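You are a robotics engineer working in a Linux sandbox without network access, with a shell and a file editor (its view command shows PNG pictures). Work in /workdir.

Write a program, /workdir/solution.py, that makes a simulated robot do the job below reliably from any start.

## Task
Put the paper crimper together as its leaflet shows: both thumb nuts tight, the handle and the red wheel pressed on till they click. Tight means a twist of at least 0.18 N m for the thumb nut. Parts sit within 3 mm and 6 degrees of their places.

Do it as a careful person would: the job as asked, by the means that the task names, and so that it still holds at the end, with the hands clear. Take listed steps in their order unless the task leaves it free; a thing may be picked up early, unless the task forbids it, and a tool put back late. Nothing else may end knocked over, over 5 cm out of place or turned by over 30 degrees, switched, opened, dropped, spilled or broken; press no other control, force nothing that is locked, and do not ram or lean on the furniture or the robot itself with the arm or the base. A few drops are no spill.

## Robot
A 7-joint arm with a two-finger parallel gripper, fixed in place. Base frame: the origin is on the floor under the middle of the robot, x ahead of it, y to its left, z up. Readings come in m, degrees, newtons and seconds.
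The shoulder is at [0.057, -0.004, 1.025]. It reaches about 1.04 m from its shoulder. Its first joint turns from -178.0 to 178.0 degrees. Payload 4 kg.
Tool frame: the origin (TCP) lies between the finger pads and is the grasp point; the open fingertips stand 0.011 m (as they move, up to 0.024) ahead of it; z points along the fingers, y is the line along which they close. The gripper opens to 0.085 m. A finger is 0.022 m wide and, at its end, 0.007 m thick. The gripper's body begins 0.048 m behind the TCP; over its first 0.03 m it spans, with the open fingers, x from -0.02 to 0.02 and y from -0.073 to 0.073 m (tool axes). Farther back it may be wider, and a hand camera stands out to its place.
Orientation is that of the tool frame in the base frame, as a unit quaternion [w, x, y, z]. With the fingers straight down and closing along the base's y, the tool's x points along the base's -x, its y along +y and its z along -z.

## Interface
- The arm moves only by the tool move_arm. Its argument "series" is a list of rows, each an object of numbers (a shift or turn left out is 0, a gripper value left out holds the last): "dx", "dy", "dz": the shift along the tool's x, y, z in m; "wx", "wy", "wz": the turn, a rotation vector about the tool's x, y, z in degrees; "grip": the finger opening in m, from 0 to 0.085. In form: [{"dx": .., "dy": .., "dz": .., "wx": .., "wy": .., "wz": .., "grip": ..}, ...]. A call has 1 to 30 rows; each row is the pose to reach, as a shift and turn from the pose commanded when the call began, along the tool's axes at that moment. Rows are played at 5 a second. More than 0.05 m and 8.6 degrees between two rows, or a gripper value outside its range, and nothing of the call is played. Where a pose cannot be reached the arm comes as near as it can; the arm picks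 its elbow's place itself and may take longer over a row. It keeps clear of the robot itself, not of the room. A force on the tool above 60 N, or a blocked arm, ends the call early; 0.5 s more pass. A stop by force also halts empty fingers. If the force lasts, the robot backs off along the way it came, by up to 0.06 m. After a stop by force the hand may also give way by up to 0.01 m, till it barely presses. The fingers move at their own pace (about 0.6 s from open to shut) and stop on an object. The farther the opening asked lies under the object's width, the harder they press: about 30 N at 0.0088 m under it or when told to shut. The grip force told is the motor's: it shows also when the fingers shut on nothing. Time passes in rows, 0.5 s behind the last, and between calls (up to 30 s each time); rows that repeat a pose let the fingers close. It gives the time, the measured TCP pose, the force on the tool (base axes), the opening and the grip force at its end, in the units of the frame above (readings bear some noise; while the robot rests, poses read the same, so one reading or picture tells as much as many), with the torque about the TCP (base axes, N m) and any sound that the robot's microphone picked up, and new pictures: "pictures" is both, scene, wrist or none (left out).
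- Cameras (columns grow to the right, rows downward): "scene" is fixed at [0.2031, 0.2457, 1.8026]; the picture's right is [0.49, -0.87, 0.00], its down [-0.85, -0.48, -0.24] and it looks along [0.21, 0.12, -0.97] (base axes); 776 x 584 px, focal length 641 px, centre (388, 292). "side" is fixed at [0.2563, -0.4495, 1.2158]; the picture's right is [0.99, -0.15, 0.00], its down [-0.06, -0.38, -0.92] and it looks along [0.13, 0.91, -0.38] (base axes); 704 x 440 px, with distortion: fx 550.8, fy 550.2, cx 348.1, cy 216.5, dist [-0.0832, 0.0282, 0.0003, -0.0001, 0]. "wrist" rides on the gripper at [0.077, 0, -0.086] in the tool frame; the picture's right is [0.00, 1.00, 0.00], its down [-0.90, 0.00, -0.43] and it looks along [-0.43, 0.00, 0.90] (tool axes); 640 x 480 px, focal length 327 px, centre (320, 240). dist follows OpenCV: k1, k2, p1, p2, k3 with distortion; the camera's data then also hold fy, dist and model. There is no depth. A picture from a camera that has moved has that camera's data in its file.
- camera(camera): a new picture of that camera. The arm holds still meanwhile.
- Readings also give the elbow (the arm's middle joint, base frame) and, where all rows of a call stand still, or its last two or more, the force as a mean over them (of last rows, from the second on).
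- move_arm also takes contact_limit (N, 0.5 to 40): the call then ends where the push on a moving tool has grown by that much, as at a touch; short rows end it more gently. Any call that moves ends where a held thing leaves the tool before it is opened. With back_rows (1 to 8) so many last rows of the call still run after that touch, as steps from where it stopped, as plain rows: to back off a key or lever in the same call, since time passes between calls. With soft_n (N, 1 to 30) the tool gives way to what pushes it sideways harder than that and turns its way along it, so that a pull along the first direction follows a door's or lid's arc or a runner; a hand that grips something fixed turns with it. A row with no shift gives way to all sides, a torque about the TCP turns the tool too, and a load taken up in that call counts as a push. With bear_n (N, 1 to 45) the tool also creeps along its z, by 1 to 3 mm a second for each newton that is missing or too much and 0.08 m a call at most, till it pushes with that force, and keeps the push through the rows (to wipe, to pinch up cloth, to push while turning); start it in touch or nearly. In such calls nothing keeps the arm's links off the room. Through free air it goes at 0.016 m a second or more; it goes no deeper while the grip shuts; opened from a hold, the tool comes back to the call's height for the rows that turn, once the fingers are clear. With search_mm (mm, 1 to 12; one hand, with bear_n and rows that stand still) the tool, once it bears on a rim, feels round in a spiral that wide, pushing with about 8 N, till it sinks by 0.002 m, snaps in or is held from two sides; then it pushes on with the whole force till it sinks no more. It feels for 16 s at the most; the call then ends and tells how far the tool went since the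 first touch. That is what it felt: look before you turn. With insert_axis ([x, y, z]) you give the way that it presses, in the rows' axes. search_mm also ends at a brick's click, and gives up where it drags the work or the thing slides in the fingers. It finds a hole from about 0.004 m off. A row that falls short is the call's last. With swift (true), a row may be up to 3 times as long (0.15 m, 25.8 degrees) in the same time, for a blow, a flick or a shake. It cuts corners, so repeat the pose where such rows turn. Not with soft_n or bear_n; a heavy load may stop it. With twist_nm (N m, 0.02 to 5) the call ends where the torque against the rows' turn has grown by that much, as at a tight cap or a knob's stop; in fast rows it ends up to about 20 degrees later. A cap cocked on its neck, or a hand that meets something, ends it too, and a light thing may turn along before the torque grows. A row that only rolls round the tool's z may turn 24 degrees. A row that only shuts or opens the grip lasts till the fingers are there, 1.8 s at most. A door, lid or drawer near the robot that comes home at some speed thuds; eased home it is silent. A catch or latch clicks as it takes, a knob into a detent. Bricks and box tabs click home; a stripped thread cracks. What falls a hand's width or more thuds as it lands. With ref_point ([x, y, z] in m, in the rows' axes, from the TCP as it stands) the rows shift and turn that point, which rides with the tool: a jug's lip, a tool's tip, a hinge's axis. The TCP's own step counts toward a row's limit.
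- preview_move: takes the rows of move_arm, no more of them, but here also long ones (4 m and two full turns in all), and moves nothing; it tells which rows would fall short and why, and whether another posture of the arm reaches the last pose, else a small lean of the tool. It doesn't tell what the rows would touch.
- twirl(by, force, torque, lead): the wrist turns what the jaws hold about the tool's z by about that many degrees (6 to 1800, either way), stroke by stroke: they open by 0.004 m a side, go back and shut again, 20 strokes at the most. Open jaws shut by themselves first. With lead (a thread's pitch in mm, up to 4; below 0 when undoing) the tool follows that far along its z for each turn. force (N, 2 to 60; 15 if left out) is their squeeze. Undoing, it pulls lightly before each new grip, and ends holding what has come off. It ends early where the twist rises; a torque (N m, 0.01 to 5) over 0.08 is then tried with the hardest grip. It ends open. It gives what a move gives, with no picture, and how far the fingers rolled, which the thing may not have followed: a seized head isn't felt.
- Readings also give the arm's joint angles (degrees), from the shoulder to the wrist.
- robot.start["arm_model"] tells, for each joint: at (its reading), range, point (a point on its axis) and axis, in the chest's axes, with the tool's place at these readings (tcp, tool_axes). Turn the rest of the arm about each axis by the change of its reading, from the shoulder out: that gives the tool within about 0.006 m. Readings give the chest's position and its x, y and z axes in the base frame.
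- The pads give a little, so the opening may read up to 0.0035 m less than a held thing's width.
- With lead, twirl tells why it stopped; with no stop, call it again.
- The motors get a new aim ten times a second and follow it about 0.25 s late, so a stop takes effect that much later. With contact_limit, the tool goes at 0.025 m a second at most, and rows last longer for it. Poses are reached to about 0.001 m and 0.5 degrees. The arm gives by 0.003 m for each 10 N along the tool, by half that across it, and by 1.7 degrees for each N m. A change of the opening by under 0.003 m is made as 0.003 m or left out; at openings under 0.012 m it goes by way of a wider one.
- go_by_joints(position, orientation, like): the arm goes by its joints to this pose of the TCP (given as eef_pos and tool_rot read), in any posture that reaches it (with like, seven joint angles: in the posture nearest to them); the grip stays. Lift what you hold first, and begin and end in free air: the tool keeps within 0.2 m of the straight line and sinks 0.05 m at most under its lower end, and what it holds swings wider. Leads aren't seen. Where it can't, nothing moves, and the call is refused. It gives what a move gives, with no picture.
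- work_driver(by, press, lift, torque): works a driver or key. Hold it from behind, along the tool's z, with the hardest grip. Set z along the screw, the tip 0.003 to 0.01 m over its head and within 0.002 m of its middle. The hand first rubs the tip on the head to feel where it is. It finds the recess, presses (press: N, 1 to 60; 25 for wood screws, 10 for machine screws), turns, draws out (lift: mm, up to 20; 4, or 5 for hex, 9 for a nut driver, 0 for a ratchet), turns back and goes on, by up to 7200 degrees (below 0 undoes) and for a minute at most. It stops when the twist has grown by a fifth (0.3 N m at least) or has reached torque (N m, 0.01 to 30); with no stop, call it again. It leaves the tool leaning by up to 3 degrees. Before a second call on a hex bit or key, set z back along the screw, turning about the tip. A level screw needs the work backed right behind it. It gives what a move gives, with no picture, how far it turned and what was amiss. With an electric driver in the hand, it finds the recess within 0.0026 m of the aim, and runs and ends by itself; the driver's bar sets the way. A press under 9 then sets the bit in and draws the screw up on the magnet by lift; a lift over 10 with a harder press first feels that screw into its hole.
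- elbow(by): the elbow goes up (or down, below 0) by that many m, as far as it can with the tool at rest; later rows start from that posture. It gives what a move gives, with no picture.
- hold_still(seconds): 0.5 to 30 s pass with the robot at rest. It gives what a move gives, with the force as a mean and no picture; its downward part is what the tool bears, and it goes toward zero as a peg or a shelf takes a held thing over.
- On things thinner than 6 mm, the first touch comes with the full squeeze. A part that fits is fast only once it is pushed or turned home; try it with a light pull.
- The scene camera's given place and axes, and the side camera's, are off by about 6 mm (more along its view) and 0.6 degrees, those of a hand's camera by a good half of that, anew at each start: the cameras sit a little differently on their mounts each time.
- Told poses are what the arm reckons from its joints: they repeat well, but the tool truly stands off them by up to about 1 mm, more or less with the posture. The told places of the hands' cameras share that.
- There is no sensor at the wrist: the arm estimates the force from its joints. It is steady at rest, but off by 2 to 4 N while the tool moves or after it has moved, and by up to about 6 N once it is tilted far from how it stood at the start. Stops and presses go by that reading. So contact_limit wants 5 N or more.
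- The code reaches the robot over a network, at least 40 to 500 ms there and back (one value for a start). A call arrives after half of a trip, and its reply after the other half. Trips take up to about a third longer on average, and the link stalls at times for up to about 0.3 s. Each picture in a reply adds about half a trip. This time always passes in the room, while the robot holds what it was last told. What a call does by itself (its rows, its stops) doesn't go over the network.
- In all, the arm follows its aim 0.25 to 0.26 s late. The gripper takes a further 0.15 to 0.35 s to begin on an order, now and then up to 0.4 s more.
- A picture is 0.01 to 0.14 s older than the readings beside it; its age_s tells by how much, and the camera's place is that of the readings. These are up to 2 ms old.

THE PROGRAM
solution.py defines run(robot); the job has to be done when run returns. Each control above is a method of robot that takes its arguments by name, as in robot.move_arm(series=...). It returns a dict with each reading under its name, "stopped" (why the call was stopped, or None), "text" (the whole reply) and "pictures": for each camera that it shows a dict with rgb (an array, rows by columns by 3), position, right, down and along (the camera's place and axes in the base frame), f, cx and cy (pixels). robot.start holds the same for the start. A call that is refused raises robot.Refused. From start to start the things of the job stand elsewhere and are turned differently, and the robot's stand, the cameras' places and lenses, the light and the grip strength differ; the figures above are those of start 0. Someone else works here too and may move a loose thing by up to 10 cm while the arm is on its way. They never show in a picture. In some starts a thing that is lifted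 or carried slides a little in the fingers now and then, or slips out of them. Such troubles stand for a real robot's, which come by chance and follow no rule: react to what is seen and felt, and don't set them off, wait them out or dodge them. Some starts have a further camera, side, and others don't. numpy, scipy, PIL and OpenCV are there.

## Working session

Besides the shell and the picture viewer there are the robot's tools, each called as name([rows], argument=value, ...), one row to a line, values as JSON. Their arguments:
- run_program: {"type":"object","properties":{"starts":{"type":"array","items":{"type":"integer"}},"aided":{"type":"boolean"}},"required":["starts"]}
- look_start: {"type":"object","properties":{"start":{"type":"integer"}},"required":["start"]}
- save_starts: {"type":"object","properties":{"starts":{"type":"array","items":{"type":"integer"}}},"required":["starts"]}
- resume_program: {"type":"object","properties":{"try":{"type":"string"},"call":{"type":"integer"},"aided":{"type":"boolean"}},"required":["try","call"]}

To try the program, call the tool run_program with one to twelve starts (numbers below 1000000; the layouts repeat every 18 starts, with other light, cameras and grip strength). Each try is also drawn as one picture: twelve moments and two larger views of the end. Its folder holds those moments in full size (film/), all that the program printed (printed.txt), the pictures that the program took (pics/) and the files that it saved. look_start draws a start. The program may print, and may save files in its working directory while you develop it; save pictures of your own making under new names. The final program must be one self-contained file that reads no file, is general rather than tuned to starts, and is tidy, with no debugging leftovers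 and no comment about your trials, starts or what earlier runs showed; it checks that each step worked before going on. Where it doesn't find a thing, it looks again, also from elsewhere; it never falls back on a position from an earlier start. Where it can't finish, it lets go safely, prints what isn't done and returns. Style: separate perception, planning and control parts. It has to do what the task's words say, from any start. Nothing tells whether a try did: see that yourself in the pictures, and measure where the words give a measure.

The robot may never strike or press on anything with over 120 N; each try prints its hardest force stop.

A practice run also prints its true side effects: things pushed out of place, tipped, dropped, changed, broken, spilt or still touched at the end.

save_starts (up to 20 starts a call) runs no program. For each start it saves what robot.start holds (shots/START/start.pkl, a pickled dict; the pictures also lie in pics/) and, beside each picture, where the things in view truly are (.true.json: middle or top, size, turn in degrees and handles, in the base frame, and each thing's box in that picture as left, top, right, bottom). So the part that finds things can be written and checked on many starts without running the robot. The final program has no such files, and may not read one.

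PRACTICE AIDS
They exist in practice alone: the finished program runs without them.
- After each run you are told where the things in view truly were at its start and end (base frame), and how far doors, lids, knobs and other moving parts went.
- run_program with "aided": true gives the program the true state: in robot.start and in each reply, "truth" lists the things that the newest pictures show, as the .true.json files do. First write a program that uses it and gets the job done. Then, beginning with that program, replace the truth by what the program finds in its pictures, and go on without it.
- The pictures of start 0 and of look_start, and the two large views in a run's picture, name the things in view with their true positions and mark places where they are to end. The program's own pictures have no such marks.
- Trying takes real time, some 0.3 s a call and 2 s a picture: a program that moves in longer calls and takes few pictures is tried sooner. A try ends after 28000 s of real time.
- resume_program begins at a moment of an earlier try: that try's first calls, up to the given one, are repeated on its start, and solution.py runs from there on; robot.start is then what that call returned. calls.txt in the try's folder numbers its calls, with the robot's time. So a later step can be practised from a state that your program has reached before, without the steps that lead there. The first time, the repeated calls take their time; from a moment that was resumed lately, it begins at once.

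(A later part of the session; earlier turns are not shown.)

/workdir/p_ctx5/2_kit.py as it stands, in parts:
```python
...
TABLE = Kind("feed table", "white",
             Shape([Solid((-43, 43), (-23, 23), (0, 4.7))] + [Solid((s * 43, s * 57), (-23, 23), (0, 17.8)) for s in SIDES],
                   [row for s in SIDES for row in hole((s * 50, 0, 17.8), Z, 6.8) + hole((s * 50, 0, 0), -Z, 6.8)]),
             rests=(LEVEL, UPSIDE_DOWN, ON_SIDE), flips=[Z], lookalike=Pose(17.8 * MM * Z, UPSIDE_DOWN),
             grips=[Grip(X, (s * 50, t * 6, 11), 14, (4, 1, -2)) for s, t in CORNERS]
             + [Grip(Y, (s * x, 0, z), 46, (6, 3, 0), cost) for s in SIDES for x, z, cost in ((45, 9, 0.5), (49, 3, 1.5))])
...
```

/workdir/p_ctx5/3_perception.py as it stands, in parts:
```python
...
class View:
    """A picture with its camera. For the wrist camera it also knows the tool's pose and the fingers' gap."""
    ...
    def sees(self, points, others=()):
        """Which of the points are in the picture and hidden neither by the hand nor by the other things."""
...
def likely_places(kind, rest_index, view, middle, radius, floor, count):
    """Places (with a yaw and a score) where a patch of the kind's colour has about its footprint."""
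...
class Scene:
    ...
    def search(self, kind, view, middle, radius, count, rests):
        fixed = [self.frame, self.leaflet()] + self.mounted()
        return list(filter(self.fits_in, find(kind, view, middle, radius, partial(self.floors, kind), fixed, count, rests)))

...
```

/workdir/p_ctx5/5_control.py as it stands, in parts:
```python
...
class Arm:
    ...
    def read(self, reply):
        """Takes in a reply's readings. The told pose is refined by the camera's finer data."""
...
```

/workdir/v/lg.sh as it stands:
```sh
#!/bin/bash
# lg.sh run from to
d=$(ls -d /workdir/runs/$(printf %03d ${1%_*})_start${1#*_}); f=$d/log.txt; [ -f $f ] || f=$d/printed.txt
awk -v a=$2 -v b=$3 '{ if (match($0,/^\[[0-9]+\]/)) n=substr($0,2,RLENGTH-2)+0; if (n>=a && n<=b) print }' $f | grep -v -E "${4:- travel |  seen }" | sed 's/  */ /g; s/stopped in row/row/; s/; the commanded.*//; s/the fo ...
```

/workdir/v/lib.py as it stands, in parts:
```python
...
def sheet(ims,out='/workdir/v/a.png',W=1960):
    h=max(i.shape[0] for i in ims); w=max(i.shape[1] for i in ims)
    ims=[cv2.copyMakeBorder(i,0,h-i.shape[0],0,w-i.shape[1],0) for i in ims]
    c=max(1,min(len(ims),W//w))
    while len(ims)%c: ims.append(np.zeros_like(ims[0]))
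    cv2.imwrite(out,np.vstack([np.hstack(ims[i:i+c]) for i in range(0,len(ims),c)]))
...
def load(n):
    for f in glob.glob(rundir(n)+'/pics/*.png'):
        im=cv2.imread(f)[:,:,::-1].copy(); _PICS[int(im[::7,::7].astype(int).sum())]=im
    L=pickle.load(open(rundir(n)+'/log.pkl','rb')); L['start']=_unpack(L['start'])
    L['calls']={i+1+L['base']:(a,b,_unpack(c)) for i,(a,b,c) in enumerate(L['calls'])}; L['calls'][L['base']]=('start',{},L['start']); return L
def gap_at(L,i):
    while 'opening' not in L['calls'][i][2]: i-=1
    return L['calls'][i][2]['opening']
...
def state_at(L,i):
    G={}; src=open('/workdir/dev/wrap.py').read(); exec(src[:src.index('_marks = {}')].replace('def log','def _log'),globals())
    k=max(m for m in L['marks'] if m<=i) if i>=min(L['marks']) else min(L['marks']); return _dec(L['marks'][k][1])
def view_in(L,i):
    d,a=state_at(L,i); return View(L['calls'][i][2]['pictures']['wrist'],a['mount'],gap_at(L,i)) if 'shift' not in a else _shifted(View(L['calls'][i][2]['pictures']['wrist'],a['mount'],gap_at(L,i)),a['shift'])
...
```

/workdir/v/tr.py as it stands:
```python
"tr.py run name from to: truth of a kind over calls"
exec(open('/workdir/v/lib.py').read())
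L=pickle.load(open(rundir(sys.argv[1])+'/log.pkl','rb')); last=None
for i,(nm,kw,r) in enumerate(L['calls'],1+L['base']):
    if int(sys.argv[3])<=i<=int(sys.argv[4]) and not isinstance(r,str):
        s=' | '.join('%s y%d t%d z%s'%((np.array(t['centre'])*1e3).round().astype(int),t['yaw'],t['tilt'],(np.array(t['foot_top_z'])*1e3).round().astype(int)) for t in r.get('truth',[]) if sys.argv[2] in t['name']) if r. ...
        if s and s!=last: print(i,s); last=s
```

```bash
cd /workdir && cat > v/t35.py <<'EOF'
exec(open('/workdir/v/lib.py').read())
L=load(sys.argv[1]); ims=[]
for i in map(int,sys.argv[2:]):
    v=view_in(L,i); ts=[]
    im=np.clip(v.image,0,255).astype(np.uint8)[:,:,::-1].copy(); cv2.putText(im,str(i),(10,30),0,1,(0,255,255),2); ims.append(im)
sheet(ims)
EOF
python3 v/t35.py 19_300 32 33 34 37 38 39; python3 v/tr.py 19_300 "feed table" 24 40; sed -n '345,400p' p/3_perception.py; sed -n '255,284p' p/3_perception.py
```

```text
24 [731 333 753] y-44 t0 z[744 762] | [677 276 753] y-44 t0 z[744 762]
30 [266 690 767] y90 t90 z[744 790] | [677 276 753] y-44 t0 z[744 762]
    for view, floor in itertools.product(views, (BENCH, BENCH + 0.06)):
        for place, yaw, _ in likely_places(kind, 0, view, middle, radius, floor, 5):
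            _, inside, around = next(print_ for print_ in footprints(kind, 0, cell) if print_[0] == yaw)
            ray = (place - view.camera.p) / (place[2] - view.camera.p[2])
            places = place + (np.arange(BENCH + 0.007, BENCH + 0.135, 0.003)[:, None] - place[2]) * ray
            scores = np.min([colour_share(kind, other, places, inside, cell) - colour_share(kind, other, places, around, cell)
                             for other in views], axis=0)
            found.append((scores.max(), places[scores.argmax()], yaw))
    kept = []
    for score, place, yaw in sorted(found, key=lambda f: -f[0]):
        if score > 0.12 and all(np.linalg.norm(place - other) > 0.02 for other, _ in kept):
            kept.append((place, yaw))
    return kept


def colour_share(kind, view, places, mask, cell):
    """How much of a mask, laid level round each of the places, has the kind's colour in a view."""
    cells = (np.argwhere(mask > 0)[:, ::-1] - len(mask) // 2) * cell
    pixels = view.project(places[:, None] + np.c_[cells, np.zeros(len(cells))])
    return sample(view.layer(kind.colour), np.clip(pixels, -10, 4000)).mean(1)


ASKEW = stiffness((20, 20, 20), (15, 15, 15))
TILTS = [[LEVEL]] + [[turn(out, angle) for out, _ in ring(X, Y, count)] for angle, count in ((14, 6), (28, 8), (42, 10))]


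def fit_askew(kind, start, views, others):
    """Fits a thing that may lie any way to several views."""
    pose = right_way_round(kind, fit(kind.shape, start, views, ASKEW, others, (6, 5, 4, 3, 2, 2)), views, others)
    return Thing(kind, pose, rate_all(kind, pose, views, others), views)


def find_askew(kind, views, place, yaw, floor, others):
    """The thing of a kind that two close views show at a place above a floor, however it lies there."""
    yaws = [yaw + k + t for k in (-10, -5, 0, 5, 10) for t in (0, 180)[:3 - len(kind.flips)]] if kind.long else None
    shifts = grid(X * max(0.011, 0.25 * kind.shape.radius), Y * 0.011, 1.1 * MM) @ turn(Z, yaw).T
    best = Thing(kind, Pose(), 0.0)
    for tilts in TILTS:
        attitudes = [tilt @ turn(Z, y) @ rest for tilt in tilts for rest in kind.rests for y in yaws or kind.yaws(rest, 12)]
        for view, other in (views, views[::-1]):
            tried = [best_shift(kind, Pose(place - R @ kind.shape.centre, R), view, shifts, others) for R in attitudes]
            along = np.arange(-0.025, 0.025, MM)[:, None] * unit(place - view.camera.p)
            tried = [(score + again, pose) for score, start in sorted(tried, key=lambda t: -t[0])[:20]
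                     for again, pose in [best_shift(kind, start, other, along, others)]]
            things = [fit_askew(kind, pose, views, others) for _, pose in sorted(tried, key=lambda t: -t[0])[:4]]
            best = max([best] + [thing for thing in things if thing.foot > floor - 2.5 * MM], key=lambda t: t.quality)
        if best.quality > 0.8:
            break
    return best


def overlap(a, b, margin=1.5 * MM):
    """Whether two things would fill the same space."""
    if np.linalg.norm(a.centre - b.centre) > a.kind.shape.radius + b.kind.shape.radius:
        return False
    small, large = sorted((a, b), key=lambda thing: thing.kind.shape.radius)
def footprints(kind, rest_index, cell):
    """For each yaw, a resting thing's footprint and a band round it, as masks that sum to one."""
    half = int((kind.shape.radius + 12 * MM) / cell) + 2
    band = np.ones((2 * int(max(3 * MM, 0.07 * kind.shape.radius) / cell + 1) + 1,) * 2, np.uint8)
    prints, rest = [], kind.rests[rest_index]
    for yaw in kind.yaws(rest, 6 if kind.long else 15):
        pose = kind.resting(rest, yaw, np.zeros(3), 0)
        inside = np.zeros((2 * half + 1,) * 2, np.uint8)
        for solid in kind.shape.solids:
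            corners = np.round(((pose @ solid.corners)[:, :2] / cell + half) * 16).astype(np.int32)
            cv2.fillConvexPoly(inside, cv2.convexHull(corners), 1, shift=4)
        around = cv2.dilate(inside, band, iterations=2) - cv2.dilate(inside, band if band.size > 9 else None)
        prints.append((yaw, inside.astype(np.float32) / inside.sum(), around.astype(np.float32) / around.sum()))
    return prints


def likely_places(kind, rest_index, view, middle, radius, floor, count):
    """Places (with a yaw and a score) where a patch of the kind's colour has about its footprint."""
    cell = max(1.5 * MM, kind.shape.radius / 35)
    lying = Thing(kind, kind.resting(kind.rests[rest_index], 0, middle, floor))
    height = floor + min(lying.centre[2] - floor, 0.012 if kind.name == FRAME.name else 0.02)
    points, colour, seen = plan_view(view, kind.colour, height, middle, radius + kind.shape.radius, cell)
    best, best_yaw = np.zeros_like(colour), np.zeros_like(colour)
    for yaw, inside, around in footprints(kind, rest_index, cell):
        share, within, band_share, outside = (cv2.filter2D(layer, -1, mask, borderType=cv2.BORDER_CONSTANT)
                                              for mask in (inside, around) for layer in (seen, colour * seen))
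        score = (within / np.maximum(share, 0.7) - outside / np.maximum(band_share, 0.5))
        best_yaw[score > best] = yaw
        best = np.maximum(best, score)
    best[np.linalg.norm(points[..., :2] - middle[:2], axis=2) > radius] = 0
```

View /workdir/v/a.png

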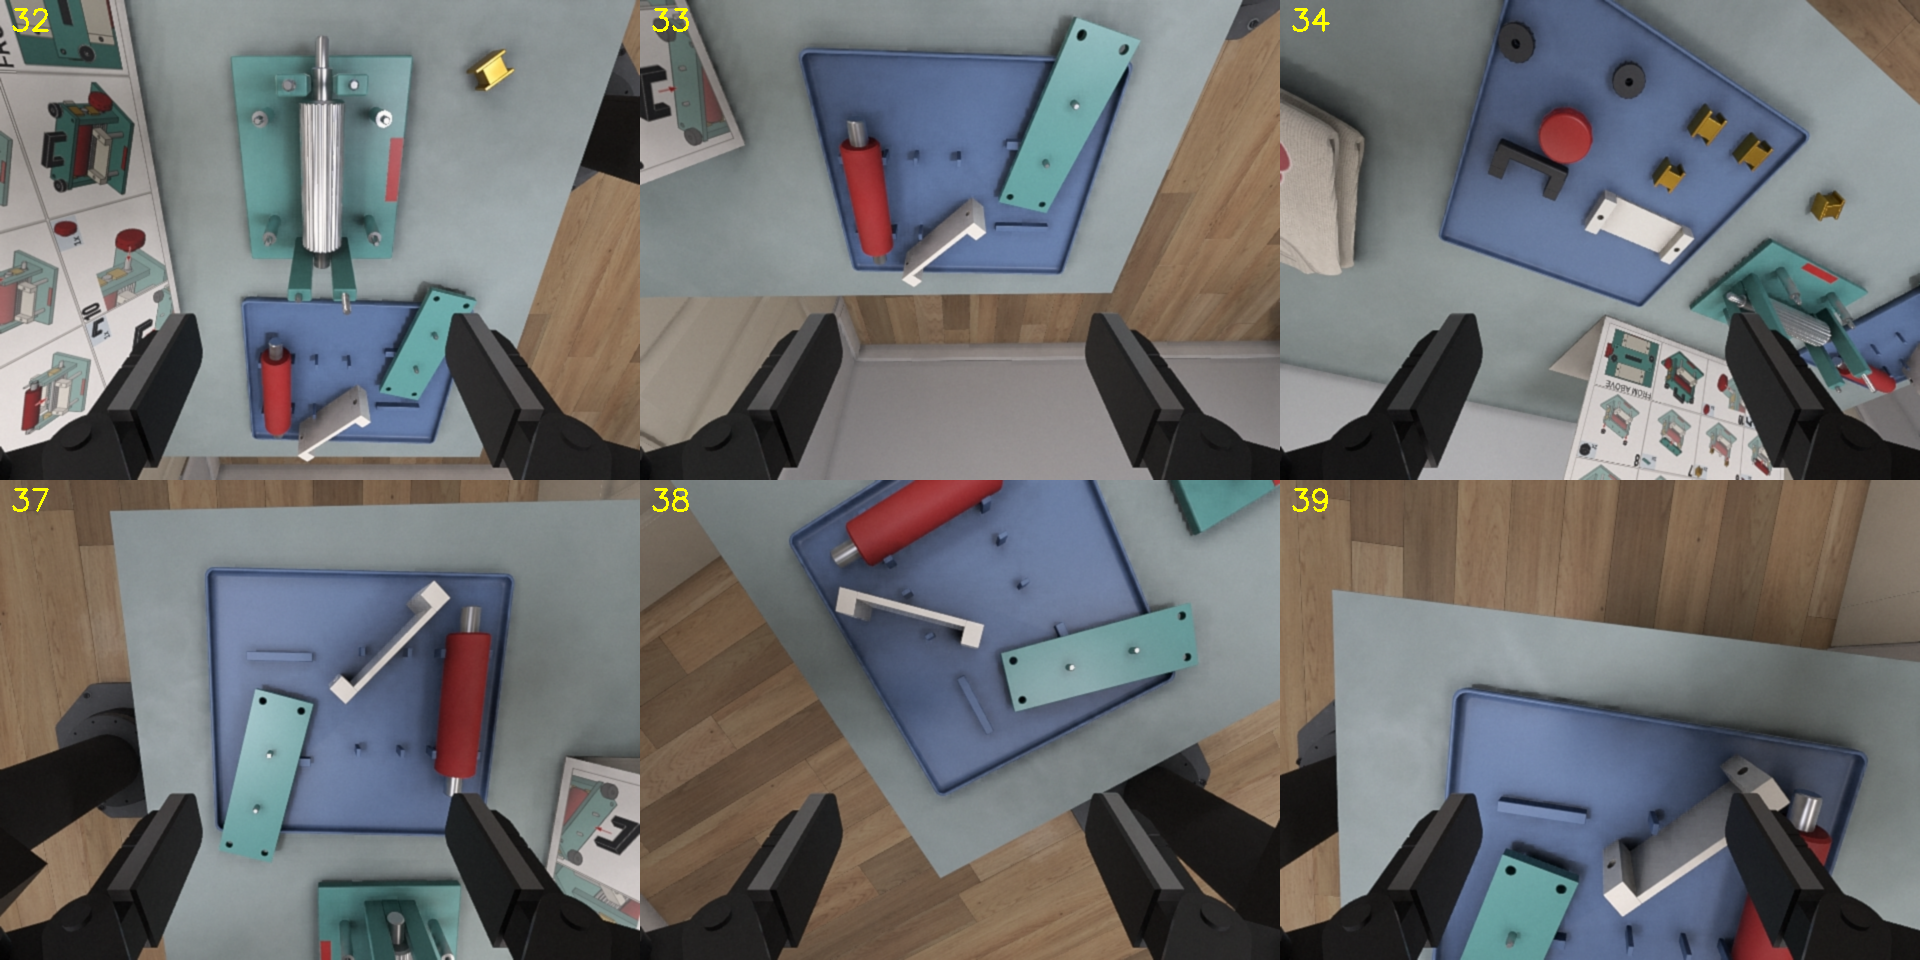

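```bash
cd /workdir && v/lg.sh 19_304 24 102 ' travel |load|align|enter' | grep -v -E "seen (carr|turn|bear|thumb|rubber|bridge|fit|roll)" | awk '/inspect/{printf "%s ", $0; next} {print}' | cut -c1-170 | head -60;  python3 v/tr.py 19_304 "feed table" 24 40; python3 v/tr.py 19_305 "feed table" 24 110; v/lg.sh 19_305 17 102 ' travel |load|align|enter|inspect|flat .0' | grep -v -E "seen (carr|turn|bear|thumb|rubber|bridge|fit|roll)" | head -50
```

```text
[24] FLIPPED back feed table [252.57 342.68 749.99] [ 0. -0. 1.]
[31] frame [304.59 459.73 740.03] -45.0757 mount [ 3.69 0.9 -3.12 -4.46 -6.25 2.98] 0.8745
[31] seen feed table [520.69 316.62 752.93] 139 [-0. 0. 1.] 0.98
[33] guide 0.0068 [ 1. 0.1 -0.25]
[35] inspect [538.89 295.12 759. ] 132.0 [37] flat [0. 0. 8.9] 0.0 [0. 0. 1.] 0.0
[37] askew [531.24 307.26 752.29] 138.565 [0.01 0. 1. ] 0.59
[37] inspect [429.39 35.76 756. ] 138.0 [39] flat [0. 0. 8.9] 0.0 [0. 0. 1.] 0.0
[39] askew [418.71 45.41 765.03] 138.332 [-0.13 0.07 -0.99] 0.2563
[39] inspect [457.63 6.97 753. ] 138.0 [41] flat [0. 0. 8.9] 0.0 [0. 0. 1.] 0.0
[41] askew [454.04 11.97 767.2 ] 136.4998 [-0.05 -0.03 -1. ] 0.2342
[43] inspect [315.53 461.95 753. ] 138.0 [45] flat [0. 0. 8.9] 0.0 [0. 0. 1.] 0.0
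[45] askew [299.95 465.11 762.9 ] 134.9869 [-0. 0.52 -0.86] 0.2902
[45] inspect [304.92 459.08 795. ] 132.0 [47] flat [0. 0. 8.9] 0.0 [0. 0. 1.] 0.0
[47] askew [306.48 461.54 785.07] 128.382 [ 0.29 0.96 -0.02] 0.7502
[47] inspect [330.49 437.02 747. ] 144.0 [49] flat [356.71 401.97 763.01] 129.7942 [0. 1. 0.] 0.2813
[49] askew [313.61 440.76 758.26] 134.9046 [-0. -0.42 0.91] 0.3675
[51] inspect [519.03 320.4 762. ] 138.0 [53] flat [530.96 325.42 768.1 ] -41.1855 [-0. 1. -0.] 0.4428
[53] askew [520.53 316.64 752.57] 138.6319 [-0.01 -0. 1. ] 0.9738
[53] inspect [446.25 461.13 810. ] 138.0 [55] flat [0. 0. 8.9] 0.0 [0. 0. 1.] 0.0
[55] askew [445.77 470.94 789. ] 133.9398 [ 0.04 0.35 -0.93] 0.3675
[57] inspect [312.69 453.67 783. ] 126.0 [59] flat [0. 0. 8.9] 0.0 [0. 0. 1.] 0.0
[59] askew [308.68 458.74 775.58] 137.9974 [-0.2 -0.97 -0.11] 0.7358
[59] inspect [211.27 547.19 756. ] 42.0 [61] flat [0. 0. 8.9] 0.0 [0. 0. 1.] 0.0
[61] askew [209.86 546.85 765.27] 40.1458 [-0.19 -0.36 -0.91] 0.2507
[63] inspect [394.13 66.28 759. ] 138.0 [65] flat [0. 0. 8.9] 0.0 [0. 0. 1.] 0.0
[65] askew [380.86 80.83 764.61] 136.8376 [-0.07 0.18 -0.98] 0.2531
[65] inspect [358.4 93.15 747. ] 138.0 [67] flat [0. 0. 8.9] 0.0 [0. 0. 1.] 0.0
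[67] askew [0. 0. 8.9] 0.0 [0. 0. 1.] 0.0
[67] inspect [412.55 59.99 774. ] 138.0 [69] flat [0. 0. 8.9] 0.0 [0. 0. 1.] 0.0
[69] askew [395.54 69.1 767.62] 137.7834 [-0.11 0.14 -0.98] 0.2712
[71] inspect [755.71 177.69 840. ] 48.0 [73] flat [741.83 145.31 763. ] 47.1685 [ 0. 1. -0.] 0.5025
[73] askew [766.89 172.98 844.14] 39.4569 [ 0.42 -0.9 -0.15] 0.446
[73] inspect [735.89 142.82 813. ] 36.0 [73] inspect [737.5 119.85 777. ] 36.0 [73] ===== back feed table 473.5 [28.1, 55.5, 14.8, 37.0, 1.2, 82.0, -66.0]
[73] grasp 2.0174 True False lean 0.0775 0.0 0.014
[74] hover feed table [520.51 315.89 753.27] 0.8987 0.0008 0.1507 0
[76] down [-0.17 0.6 -0.28] [-0.14 0.03 0.16] 0.982
[76] both [-0.07 0.02 0.16]
[77] closed 0.0141 43.0 [-0.2 -0.1 1.2]
[78] ===== back feed table held 496.9 [43.4, 49.1, 26.3, 78.4, -23.4, 58.0, -144.0]
[82] seated 0.9516 True [-0.86 0.04 0.11]
[82] ===== front feed table 511.0 [58.1, 49.6, -14.3, 65.2, 10.9, 69.2, -26.9]
[82] grasp 14.7586 False False lean 0.0535 0.0 0.014
[83] hover feed table [742.76 129.99 763.06] 0.4698 0.0159 4.7826 0
[83] grasp 14.7504 False False lean 0.013 0.0 0.014
[84] hover feed table [750.07 104.91 763.06] 0.4823 0.0253 11.9639 0
[84] grasp 14.7621 False False lean 0.0167 0.0 0.014
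[85] SETBACK it isn't where it was [717.87 65.45 859.27]
[85] ===== front feed table setback 608.5 [8.5, 57.8, 8.5, 47.1, -7.4, 75.5, -51.9]
[91] frame [304.91 459.8 740.25] -45.1036 mount [ 3.69 0.91 -3.12 -4.48 -6.23 3.02] 0.8829
[91] seen feed table [359.75 484.56 760.8 ] 135 [-0. 0. -1.] 1.0
[91] inspect [359.75 484.56 760.8 ] 134.962 [93] flat [349.16 468.53 760.56] 134.8812 [-0. -0. -1.] 0.485
[93] askew [343.93 483.76 785.86] 133.5975 [ 0.07 -0.16 -0.98] 0.7595
[95] guide 0.0989 [ 1. -0.16 0.63]
[97] inspect [735.7 115.45 747. ] 54.0 [99] flat [758.15 102.66 763.1 ] 37.6118 [-0. 1. -0.] 0.4548
[99] askew [749.92 116.13 764.7 ] 54.0585 [-0.06 1. -0.01] 0.4727
[99] inspect [844.59 17.28 747. ] 48.0 [101] flat [842.17 22.07 762.96] 39.7971 [0. 1. 0.] 0.542
[101] askew [835.7 23.01 755.8 ] 38.4029 [0.03 0.03 1. ] 0.392
[101] inspect [866.2 81.57 807. ] 36.0 [101] ===== front feed table 720.3 [10.5, 61.3, 12.1, 41.7, -2.2, 65.0, -33.8]
[101] SETBACK it can't be gripped [801.62 42.15 858.78]
[101] ===== front feed table setback 720.3 [10.5, 61.3, 12.1, 41.7, -2.2, 65.0, -33.8]
27 [520 317 753] y-41 t0 z[744 762] | [400 185 767] y180 t90 z[744 790]
28 [239 310 763] y45 t90 z[740 786] | [568 162 753] y-48 t0 z[744 762]
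97 [239 310 763] y45 t90 z[740 786] | [443 386 833] y-45 t0 z[824 842]
98 [239 310 763] y45 t90 z[740 786] | [444 388 820] y-45 t0 z[810 829]
99 [239 310 763] y45 t90 z[740 786] | [443 386 803] y-45 t0 z[794 812]
[17] seated 0.8603 True [ 0.36 -0.03 0.8 ]
[17] grasp 8.2187 False False lean 29.9948 60.0 0.014
[19] hover feed table [625.07 215.15 753.29] 0.9606 0.0008 0.1303 0
[21] down [-0.11 -0.42 -1.13] [-0.11 -0.06 -0.2 ] 0.9408
[21] both [ 0.06 0.14 -0.26]
[22] closed 0.0141 29.1 [0.9 0.1 0.8]
[26] FLIPPED back feed table [ 99.84 446.41 760.35] [-0. -0. 1.]
[32] frame [409.73 354.58 740.13] -44.8878 mount [-2.17 1.8 4.11 -4.98 -5.63 -4.43] 0.8844
[32] seen feed table [568.17 162.48 752.96] 132 [-0. 0. 1.] 0.97
[34] guide 0.1447 [-0.89 -0.7 12.14]
[38] askew [101.39 371.22 778.92] 140.78 [-0.23 0.08 -0.97] 0.2882
[40] askew [ 99.73 373.23 749.58] 142.3267 [ 0. -0.07 -1. ] 0.2268
[42] askew [0. 0. 8.9] 0.0 [0. 0. 1.] 0.0
[46] askew [411.6 342.23 751.09] 135.2028 [-0.04 -0.06 -1. ] 0.2926
[48] askew [406.38 352.01 781.71] 132.5082 [ 0.26 0.92 -0.29] 0.7439
[50] askew [409.57 354.07 785.78] 138.1201 [-0.29 0.95 -0.08] 0.8355
[54] askew [567.92 162.62 753.28] 132.2233 [ 0. -0. 1.] 0.9904
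[56] askew [567.12 167.08 770.13] 131.8007 [0.1 0.01 1. ] 0.5449
[56] ===== back feed table 321.2 [32.8, 39.3, 25.1, 77.2, -16.6, 67.3, -49.0]
[56] grasp 0.6313 True False lean 5.5915 0.0 0.014
[57] SETBACK it isn't where it was [540.99 205.99 870.92]
[57] ===== back feed table setback 337.0 [19.5, 39.7, -0.6, 82.9, -5.6, 59.6, 24.9]
[63] frame [409.87 354.85 740.02] -44.9052 mount [-2.02 1.8 3.88 -4.95 -5.66 -4.4 ] 0.8494
[63] seen feed table [567.63 162.69 753.15] 132 [-0. 0. 1.] 0.99
[63] seen feed table [ 42.08 595.9 748.9 ] 52 [ 0. -0. 1.] 0.48
[65] askew [0. 0. 8.9] 0.0 [0. 0. 1.] 0.0
[67] guide 0.1392 [-0.68 -0.88 12.63]
[71] askew [567.72 162.46 753.15] 132.184 [0. 0. 1.] 0.9787
[73] flat [583.16 147.52 752.58] 132.3604 [-0. -0. -1.] 0.3775
[73] askew [576.97 152.12 753.21] 132.2982 [ 0.01 -0.02 1. ] 0.6119
[75] askew [440.49 12.5 768.4 ] 142.4031 [ 0.05 -0.07 -1. ] 0.1433
[79] askew [388.53 365.73 758.14] 135.5324 [-0.11 -0.09 -0.99] 0.3282
[81] askew [416.16 353.19 775.17] 135.0199 [-0.02 -0.98 -0.2 ] 0.8635
[83] askew [381.11 376.13 770.48] 135.3554 [-0.3 -0.02 -0.95] 0.3161
[87] askew [577.51 162.64 790.56] 125.4331 [ 0.58 -0.17 -0.79] 0.4353
[91] flat [447.8 328.46 774.61] -45.0672 [ 0. 1. -0.01] 0.6435
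[91] askew [448.88 320.6 771.89] 126.9702 [ 0.37 -0.17 -0.91] 0.1843
[91] ===== back feed table 575.4 [39.9, 33.6, 7.5, 95.1, -5.5, 51.6, 66.8]
[91] grasp 0.5273 True False lean 0.0094 0.0 0.014
[92] hover feed table [568.07 162.95 753.35] 0.898 0.0005 0.0752 0
[94] down [0.33 0.52 0.12] [0.27 0.29 0.31] 0.9925
[94] both [0.17 0.14 0.16]
[95] closed 0.0141 28.5 [-0.1 -0.9 2.9]
[96] ===== back feed table held 599.9 [35.1, 43.5, 20.5, 89.0, -18.3, 51.1, 34.1]
[100] seated 0.9681 True [-0.36 -0.5 -0.08]
[100] ===== front feed table 610.6 [61.4, 43.2, 20.3, 78.8, -16.0, 60.7, 6.6]
[100] SETBACK it can't be gripped [412.82 427.66 865.26]
[100] ===== front feed table setback 610.6 [61.4, 43.2, 20.3, 78.8, -16.0, 60.7, 6.6]
```

```bash
cd /workdir && cat > v/t36.py <<'EOF'
exec(open('/workdir/v/lib.py').read())
for run,at,true,calls in (('19_300',76,(.266,.69,.767),(33,37,38,39,40)),('19_304',73,(.4,.185,.767),(30,31,34,35,42,43,50,51,56,57,62,63)),('19_305',56,(.239,.31,.763),(28,29,30,31,32,35,36,43,44,51,52))):
    L=load(run); d,a=state_at(L,at); sc=d['scene']; true=np.array(true)
    for i in calls:
        if 'wrist' not in (L['calls'][i][2].get('pictures') or {}): continue
        v=View(L['calls'][i][2]['pictures']['wrist'],a['mount'],gap_at(L,i))
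        if not v.sees(true[None]).all(): continue
        t0=time.time()
        lp=likely_places(TABLE,2,v,true,.25,.744,6)
        f=sc.search(TABLE,v,true,.25,3,range(3))
        print(run,i,[(round(np.linalg.norm((p-true)[:2])*1e3),round(s,2)) for p,y,s in lp],[(round(np.linalg.norm(t.centre-true)*1e3),round(t.quality,2),round(t.pose.R[2,2])) for t in f],'%.1fs'%(time.time()-t0),flush=True)
EOF
OMP_NUM_THREADS=1 python3 v/t36.py; sed -n '40,254p' p/3_perception.py
```

```text
19_300 33 [(19, 0.55), (179, 0.36), (241, 0.35), (208, 0.35), (217, 0.35), (46, 0.33)] [(5, 0.54, 0)] 3.6s
19_300 37 [(6, 0.84), (34, 0.4), (37, 0.38), (72, 0.35), (96, 0.31), (236, 0.3)] [(2, 0.99, 0)] 4.0s
19_300 38 [(5, 0.82), (34, 0.39), (39, 0.38), (82, 0.37), (71, 0.37), (103, 0.33)] [(2, 0.95, 0)] 4.0s
19_300 39 [(26, 0.62), (41, 0.37), (64, 0.33), (54, 0.32), (42, 0.31), (125, 0.29)] [(20, 0.52, 0)] 4.6s
19_304 31 [(14, 0.55), (164, 0.52), (213, 0.37), (87, 0.29), (241, 0.28), (148, 0.27)] [(179, 0.9, 1), (0, 0.89, 0), (218, 0.51, 0)] 4.2s
19_304 34 [(11, 0.63), (166, 0.49), (40, 0.35), (34, 0.33), (216, 0.32), (169, 0.31)] [(179, 0.96, 1), (178, 0.67, -1), (3, 0.63, 0)] 4.2s
19_304 35 [(11, 0.55), (164, 0.5), (215, 0.33), (150, 0.29), (200, 0.28), (38, 0.27)] [(179, 0.87, 1), (1, 0.93, 0)] 3.9s
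19_304 42 [(37, 0.6), (233, 0.44), (222, 0.41), (250, 0.35), (41, 0.32), (37, 0.3)] [(233, 0.61, 0), (35, 0.53, 1)] 4.0s
19_304 43 [(230, 0.44), (11, 0.34), (231, 0.29), (98, 0.27), (59, 0.26), (194, 0.24)] [(249, 0.8, 0), (12, 0.45, 0)] 4.1s
19_304 50 [(25, 0.65), (191, 0.57), (196, 0.4), (156, 0.37), (219, 0.32), (14, 0.3)] [(179, 0.97, 1), (21, 0.65, -1), (182, 0.5, -1)] 3.5s
19_304 51 [(18, 0.54), (191, 0.41), (171, 0.33), (94, 0.31), (48, 0.29), (215, 0.29)] [(179, 1.0, 1), (14, 0.48, 0)] 3.6s
19_304 56 [(218, 0.44), (238, 0.41), (171, 0.4), (174, 0.38), (206, 0.35), (220, 0.32)] [(179, 0.87, 1), (236, 0.91, 0)] 3.7s
19_304 62 [(8, 0.69), (151, 0.47), (40, 0.36), (161, 0.33), (45, 0.33), (170, 0.31)] [(1, 0.97, 0), (179, 0.75, 1)] 3.8s
19_304 63 [(5, 0.65), (188, 0.49), (232, 0.42), (228, 0.37), (212, 0.34), (245, 0.33)] [(179, 0.93, 1), (1, 0.95, 0), (236, 0.5, 0)] 3.9s
19_305 28 [(187, 0.48), (16, 0.41), (236, 0.38), (213, 0.37), (167, 0.36), (156, 0.34)] [(1, 0.9, 0)] 4.4s
19_305 29 [(21, 0.47), (168, 0.44), (78, 0.31), (177, 0.31), (188, 0.3), (249, 0.3)] [(1, 0.88, 0), (156, 0.46, -1)] 4.1s
19_305 30 [(168, 0.51), (20, 0.43), (91, 0.41), (238, 0.41), (186, 0.4), (148, 0.39)] [(222, 0.5, 0), (6, 0.46, 0)] 4.4s
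19_305 31 [(19, 0.44), (77, 0.32), (209, 0.3), (80, 0.28), (89, 0.28), (211, 0.27)] [] 3.8s
19_305 32 [(36, 0.52), (41, 0.35), (207, 0.35), (171, 0.33), (74, 0.29), (56, 0.29)] [(168, 0.95, 0), (37, 0.61, 1)] 3.7s
19_305 35 [(12, 0.4), (185, 0.33), (214, 0.29), (225, 0.27), (159, 0.27), (249, 0.27)] [(3, 0.56, 0)] 4.2s
19_305 36 [(164, 0.51), (13, 0.42), (204, 0.38), (86, 0.3), (83, 0.3), (117, 0.3)] [(1, 0.94, 0)] 4.0s
19_305 43 [(181, 0.53), (14, 0.41), (200, 0.4), (247, 0.4), (155, 0.35), (84, 0.32)] [(1, 0.91, 0), (229, 0.53, 0)] 4.6s
19_305 44 [(183, 0.57), (168, 0.44), (220, 0.43), (20, 0.41), (168, 0.4), (247, 0.31)] [(164, 0.61, 0), (209, 0.55, 0)] 4.6s
19_305 52 [(34, 0.5), (60, 0.33), (210, 0.32), (194, 0.32), (191, 0.32), (152, 0.31)] [(123, 0.47, -1), (82, 0.49, -1)] 4.1s
        for shape, pose in self.hand + [(thing.kind.shape, thing.pose) for thing in others]:
            if seen.any() and self.may_hide(shape, pose, points):
                local = pose.inv()
                seen[seen] = ~shape.hides(local @ self.camera.p, local @ points[seen])
        return seen

    def may_hide(self, shape, pose, points):
        sight, to_shape = unit(points - self.camera.p), pose @ shape.centre - self.camera.p
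        return np.linalg.norm(np.cross(sight, to_shape), axis=1).min() < shape.radius

    def pixel_size(self, point):
        return float((point - self.camera.p) @ self.camera.R[:, 2]) / self.f

    def layer(self, name):
        """A map of how much each pixel has a colour (0 to 1), or the picture's structure tensor."""
        if not self.layers:
            self.layers = colour_layers(self.image)
            gx, gy = (cv2.Sobel(self.image, cv2.CV_32F, *order, scale=1 / 8) for order in ((1, 0), (0, 1)))
            self.layers["tensor"] = np.dstack([(gx * gx).sum(2), 2 * (gx * gy).sum(2), (gy * gy).sum(2)])
            self.layers["clear"] = np.ones(self.image.shape[:2], np.float32)
            for shape, pose in self.hand:
                self.layers["clear"] *= 1 - cv2.dilate(self.silhouette(shape, pose), np.ones((7, 7)))
        return self.layers[name]

    def silhouette(self, shape, pose):
        mask = np.zeros(self.image.shape[:2], np.uint8)
        for solid in shape.solids:
            pixels = np.clip(self.project(pose @ solid.corners), -4000, 4000)
            cv2.fillConvexPoly(mask, cv2.convexHull(np.round(pixels * 16).astype(np.int32)), 1, shift=4)
        return mask


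def sample(layer, pixels):
    pixels = np.atleast_3d(pixels.astype(np.float32)) if pixels.ndim == 3 else pixels[None].astype(np.float32)
    return cv2.remap(layer, pixels, None, cv2.INTER_LINEAR)


def colour_layers(image):
    """Rates each pixel for each of the kit's colours, by chroma and by brightness against the bench and trays."""
    r, g, b = np.moveaxis(np.log(image + 8), 2, 0)
    redness, blueness, bright = r - g, b - g, image.max(2)
    blue = ramp(blueness, 0.1, 0.17) * ramp(-redness, -0.05, 0.03)
    plain = (1 - ramp(np.abs(blueness), 0.12, 0.2)) * (1 - ramp(np.abs(redness), 0.16, 0.24))
    ground = (bright > 80) & (bright < 235) & (redness < -0.02) & ((plain > 0.5) | (blue > 0.5))
    light = bright / (np.median(bright[ground]) if ground.sum() > 500 else 160)
    grain = np.sqrt(np.maximum(cv2.blur(light * light, (5, 5)) - cv2.blur(light, (5, 5)) ** 2, 0))
    grey = plain * ramp(light, 0.35, 0.5)
    glare = np.maximum(ramp(light, 1.15, 1.35), ramp(image[..., 1], 205, 230)) * (1 - blue)
    layers = {"blue": blue * ramp(light, 0.25, 0.35),
              "teal": ramp(-redness, 0.15, 0.26) * ramp(-blueness, -0.15, -0.08) * ramp(blueness, -0.4, -0.3),
              "gold": np.maximum(ramp(-blueness, 0.15, 0.4) * ramp(-redness, -0.7, -0.5), 0.7 * glare),
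              "red": ramp(redness, 0.3, 0.55) * ramp(blueness, -0.4, -0.25),
              "black": ramp(-light, -0.9, -0.4) * ramp(-blueness, -0.3, -0.2) * ramp(blueness, -0.4, -0.25)
              * (1 - ramp(np.abs(redness), 0.2, 0.3)),
              "white": grey * (0.5 + 0.5 * ramp(light, 1.08, 1.22)),
              "steel": plain * (0.5 + 0.5 * ramp(grain, 0.04, 0.1))}
    return {name: layer.astype(np.float32) for name, layer in layers.items()}


class Outline:
    """The edge points of a shape at a pose that a view shows, with their pixels and outward normals there."""

    def __init__(self, shape, pose, view, others=()):
        eye = pose.inv() @ view.camera.p
        points, tangents, outward, silhouette = shape.outline(eye)
        self.facing = len(points)
        seen = view.frames(pose @ points) if shape is OPEN_PADS.shape else view.sees(pose @ points, others)
        points, tangents, outward = points[seen], tangents[seen], outward[seen]
        beyond = eye + (points + 1.2 * MM * outward - eye) * 3
        self.outer = silhouette[seen] & ~shape.hides(eye, beyond)
        self.points = pose @ points
        self.pixels = view.project(self.points)
        along = unit(view.project(pose @ (points + 1e-4 * tangents)) - self.pixels)
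        normals = along[:, ::-1] * (1, -1)
        outwards = view.project(pose @ (points + 1e-4 * outward)) - self.pixels
        self.normals = normals * np.where((normals * outwards).sum(1) < 0, -1, 1)[:, None]

    def __len__(self):
        return len(self.points)

    @property
    def scant(self):
        return len(self) < max(20, 0.15 * self.facing) or self.outer.sum() < 8

    def weights(self):
        """Weights that sum to one and favour the rarer directions, so that a long thing's ends count too."""
        bins = (np.arctan2(self.normals[:, 1], self.normals[:, 0]) % np.pi * 12 / np.pi).astype(int) % 12
        crowd = ndimage.convolve1d(np.bincount(bins, minlength=12), [1, 2, 3, 2, 1], mode="wrap")
        weights = (1 + self.outer) / (crowd[bins] + 0.1 * crowd.max()) ** 0.8
        return weights / weights.sum()

    def match(self, view, reach):
        """For each point, how many pixels outward the picture's edge lies, and how far it is to be trusted."""
        steps = np.arange(-reach - 1, reach + 1.01, 0.5)
        ray = self.pixels[:, None] + steps[:, None] * self.normals[:, None]
        along = (self.normals[:, ::-1] * (1, -1))[:, None]
        profile = sum(sample(view.image, ray + k * along) for k in (-1.2, 0, 1.2)) / 3
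        slope, steps = np.linalg.norm(profile[:, 2:] - profile[:, :-2], axis=2), steps[1:-1]
        inner = slope[:, 1:-1]
        peaks = inner * (inner >= slope[:, :-2]) * (inner > slope[:, 2:]) * np.exp(-0.8 * (steps[1:-1] / reach) ** 2)
        rows, best = np.arange(len(self)), peaks.argmax(1) + 1
        before, peak, after = (slope[rows, best + k] for k in (-1, 0, 1))
        offsets = steps[best] + np.clip(0.25 * (before - after) / np.minimum(before - 2 * peak + after, -1e-6), -1, 1)
        return offsets, ramp(peak, 3, 13) * (peaks.max(1) > 0)

    def support(self, view):
        """For each point, how well the picture bears it out, from 0 to 1."""
        offsets, trust = self.match(view, 2)
        slack = max(1, 0.5 * MM / view.pixel_size(self.points.mean(0)))
        return np.sqrt(trust) * ramp(-np.abs(offsets), -1.6 * slack, -0.7 * slack)

    def jacobian(self, view, origin):
        """How far each point moves outward, in pixels, for a nudge of the shape about an origin."""
        q = view.camera.inv() @ self.points
        slopes = np.c_[self.normals, -(self.normals * q[:, :2]).sum(1) / q[:, 2]] * (view.f / q[:, 2:])
        slopes = slopes @ view.camera.R.T
        return np.c_[slopes, np.cross(self.points - origin, slopes)]


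def stiffness(shift_mm, turn_degrees, axes=LEVEL, pivot=(0, 0, 0)):
    """The weight of a belief about a pose that is good to so many mm and degrees along the given axes, at a pivot
    that lies so far from the pose's origin."""
    weight = np.zeros((6, 6))
    weight[:3, :3] = axes @ np.diag((np.array(shift_mm, float) * MM) ** -2) @ axes.T
    weight[3:, 3:] = axes @ np.diag(np.radians(turn_degrees) ** -2) @ axes.T
    lever = np.eye(6)
    lever[:3, 3:] = np.cross(np.eye(3), pivot).T
    return lever.T @ weight @ lever


def robust_step(groups, weight, offset, reach):
    """The step that best meets groups of edge equations (jacobian, offsets, trust) and a belief that it is -offset."""
    step = np.zeros(len(offset))
    for _ in range(6):
        normal, pull = weight.copy(), -weight @ offset
        for jacobian, offsets, trust in groups:
            w = trust / (1 + ((offsets - jacobian @ step) / max(0.6, reach / 4)) ** 2) ** 2
            w *= 4 * min(1, 100 / len(w))
            normal += (jacobian * w[:, None]).T @ jacobian
            pull += (jacobian * w[:, None]).T @ offsets
        step = np.linalg.solve(normal, pull)
    return step


def fit(shape, start, views, belief, others=(), reaches=(4, 3, 2, 2), prior=None):
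    """Moves a shape from a pose till its edges lie on those in the views. belief ties it to the prior pose.
    The silhouette may lie a fraction of a pixel too far out or in, all round."""
    pose, prior, weight = start, prior or start, block_diag(belief, 0.4 ** -2)
    for reach in reaches:
        outlines = [(Outline(shape, pose, view, others), view) for view in views]
        groups = [(np.c_[o.jacobian(view, pose.p), o.outer], *o.match(view, reach)) for o, view in outlines if len(o) > 10]
        pose = pose.nudged(robust_step(groups, weight, np.r_[pose.offset_from(prior), 0], reach)[:6])
    return pose


def rate(kind, pose, view, others=()):
    """How well a view bears out a thing at a pose, from 0 to 1: by its edges and by its colour."""
    outline = Outline(kind.shape, pose, view, others)
    if outline.scant:
        return 0.0
    inset = max(1.5, 1.5 * MM / view.pixel_size(pose.p))
    pixels, normals = outline.pixels[outline.outer], outline.normals[outline.outer]
    inside = np.maximum(*(sample(view.layer(kind.colour), pixels - k * inset * normals) for k in (1, 2))).mean()
    return float(outline.weights() @ outline.support(view) * ramp(inside, 0.05, 0.5))


def rate_all(kind, pose, views, others):
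    return float(np.mean([rate(kind, pose, view, others) for view in views]))


def evidence(kind, pose, views, others):
    """How many more of a thing's edge points the views bear out than chance would."""
    outlines = [(Outline(kind.shape, pose, view, others), view) for view in views]
    return sum((outline.support(view) - 0.35).sum() for outline, view in outlines if not outline.scant)


def right_way_round(kind, pose, views, others):
    """The pose or its lookalike, whichever the views show more of; in doubt, the one that is the right way up."""
    poses = [pose] if kind.lookalike is None else [pose, pose @ kind.lookalike]
    return max(poses, key=lambda p: evidence(kind, p, views, others) + 4 * p.R[2, 2] * (kind.axis is None))


def best_shift(kind, pose, view, shifts, others=()):
    """Of the shifts of a thing from a pose, the one that suits the view best: its score and the shifted pose."""
    outline = Outline(kind.shape, pose, view, others)
    if outline.scant:
        return -1.0, pose
    some = slice(None, None, 1 + len(outline) // 200)
    normals, outer, weights = outline.normals[some], outline.outer[some], outline.weights()[some]
    pixels = view.project(outline.points[some] + shifts[:, None])
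    squares = np.c_[normals[:, 0] ** 2, normals.prod(1), normals[:, 1] ** 2]
    slope = np.sqrt(np.maximum((sample(view.layer("tensor"), pixels) * squares).sum(2), 0))
    score = np.average(slope / (slope + 6), axis=1, weights=weights)
    if outer.any():
        colour, inset = view.layer(kind.colour), max(2, 1.5 * MM / view.pixel_size(pose.p))
        inside, outside = (sample(colour, pixels[:, outer] + k * inset * normals[outer]) for k in (-1, 1))
        score += 0.7 * np.average(inside - outside, axis=1, weights=weights[outer])
    return float(score.max()), pose.shifted(shifts[score.argmax()])


def grid(a, b, step):
    """Shifts on a square grid that reaches as far as two vectors do, to either side."""
    along, across = (np.arange(-n, n + 1)[:, None] * step * unit(v) for v in (a, b) for n in [int(np.linalg.norm(v) / step)])
    return (along[:, None] + across).reshape(-1, 3)


def plan_view(view, layer, height, middle, radius, cell):
    """A layer as it would look from straight above if all lay at one height, and which of its cells are seen."""
    steps = np.arange(-int(radius / cell), int(radius / cell) + 1) * cell
    points = np.dstack([*np.meshgrid(middle[0] + steps, middle[1] + steps), np.full((len(steps),) * 2, height)])
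    pixels = np.clip(view.project(points), -10, 4000)
    return points, sample(view.layer(layer), pixels), sample(view.layer("clear"), pixels) * view.frames(points, 1)


@lru_cache(maxsize=None)
```

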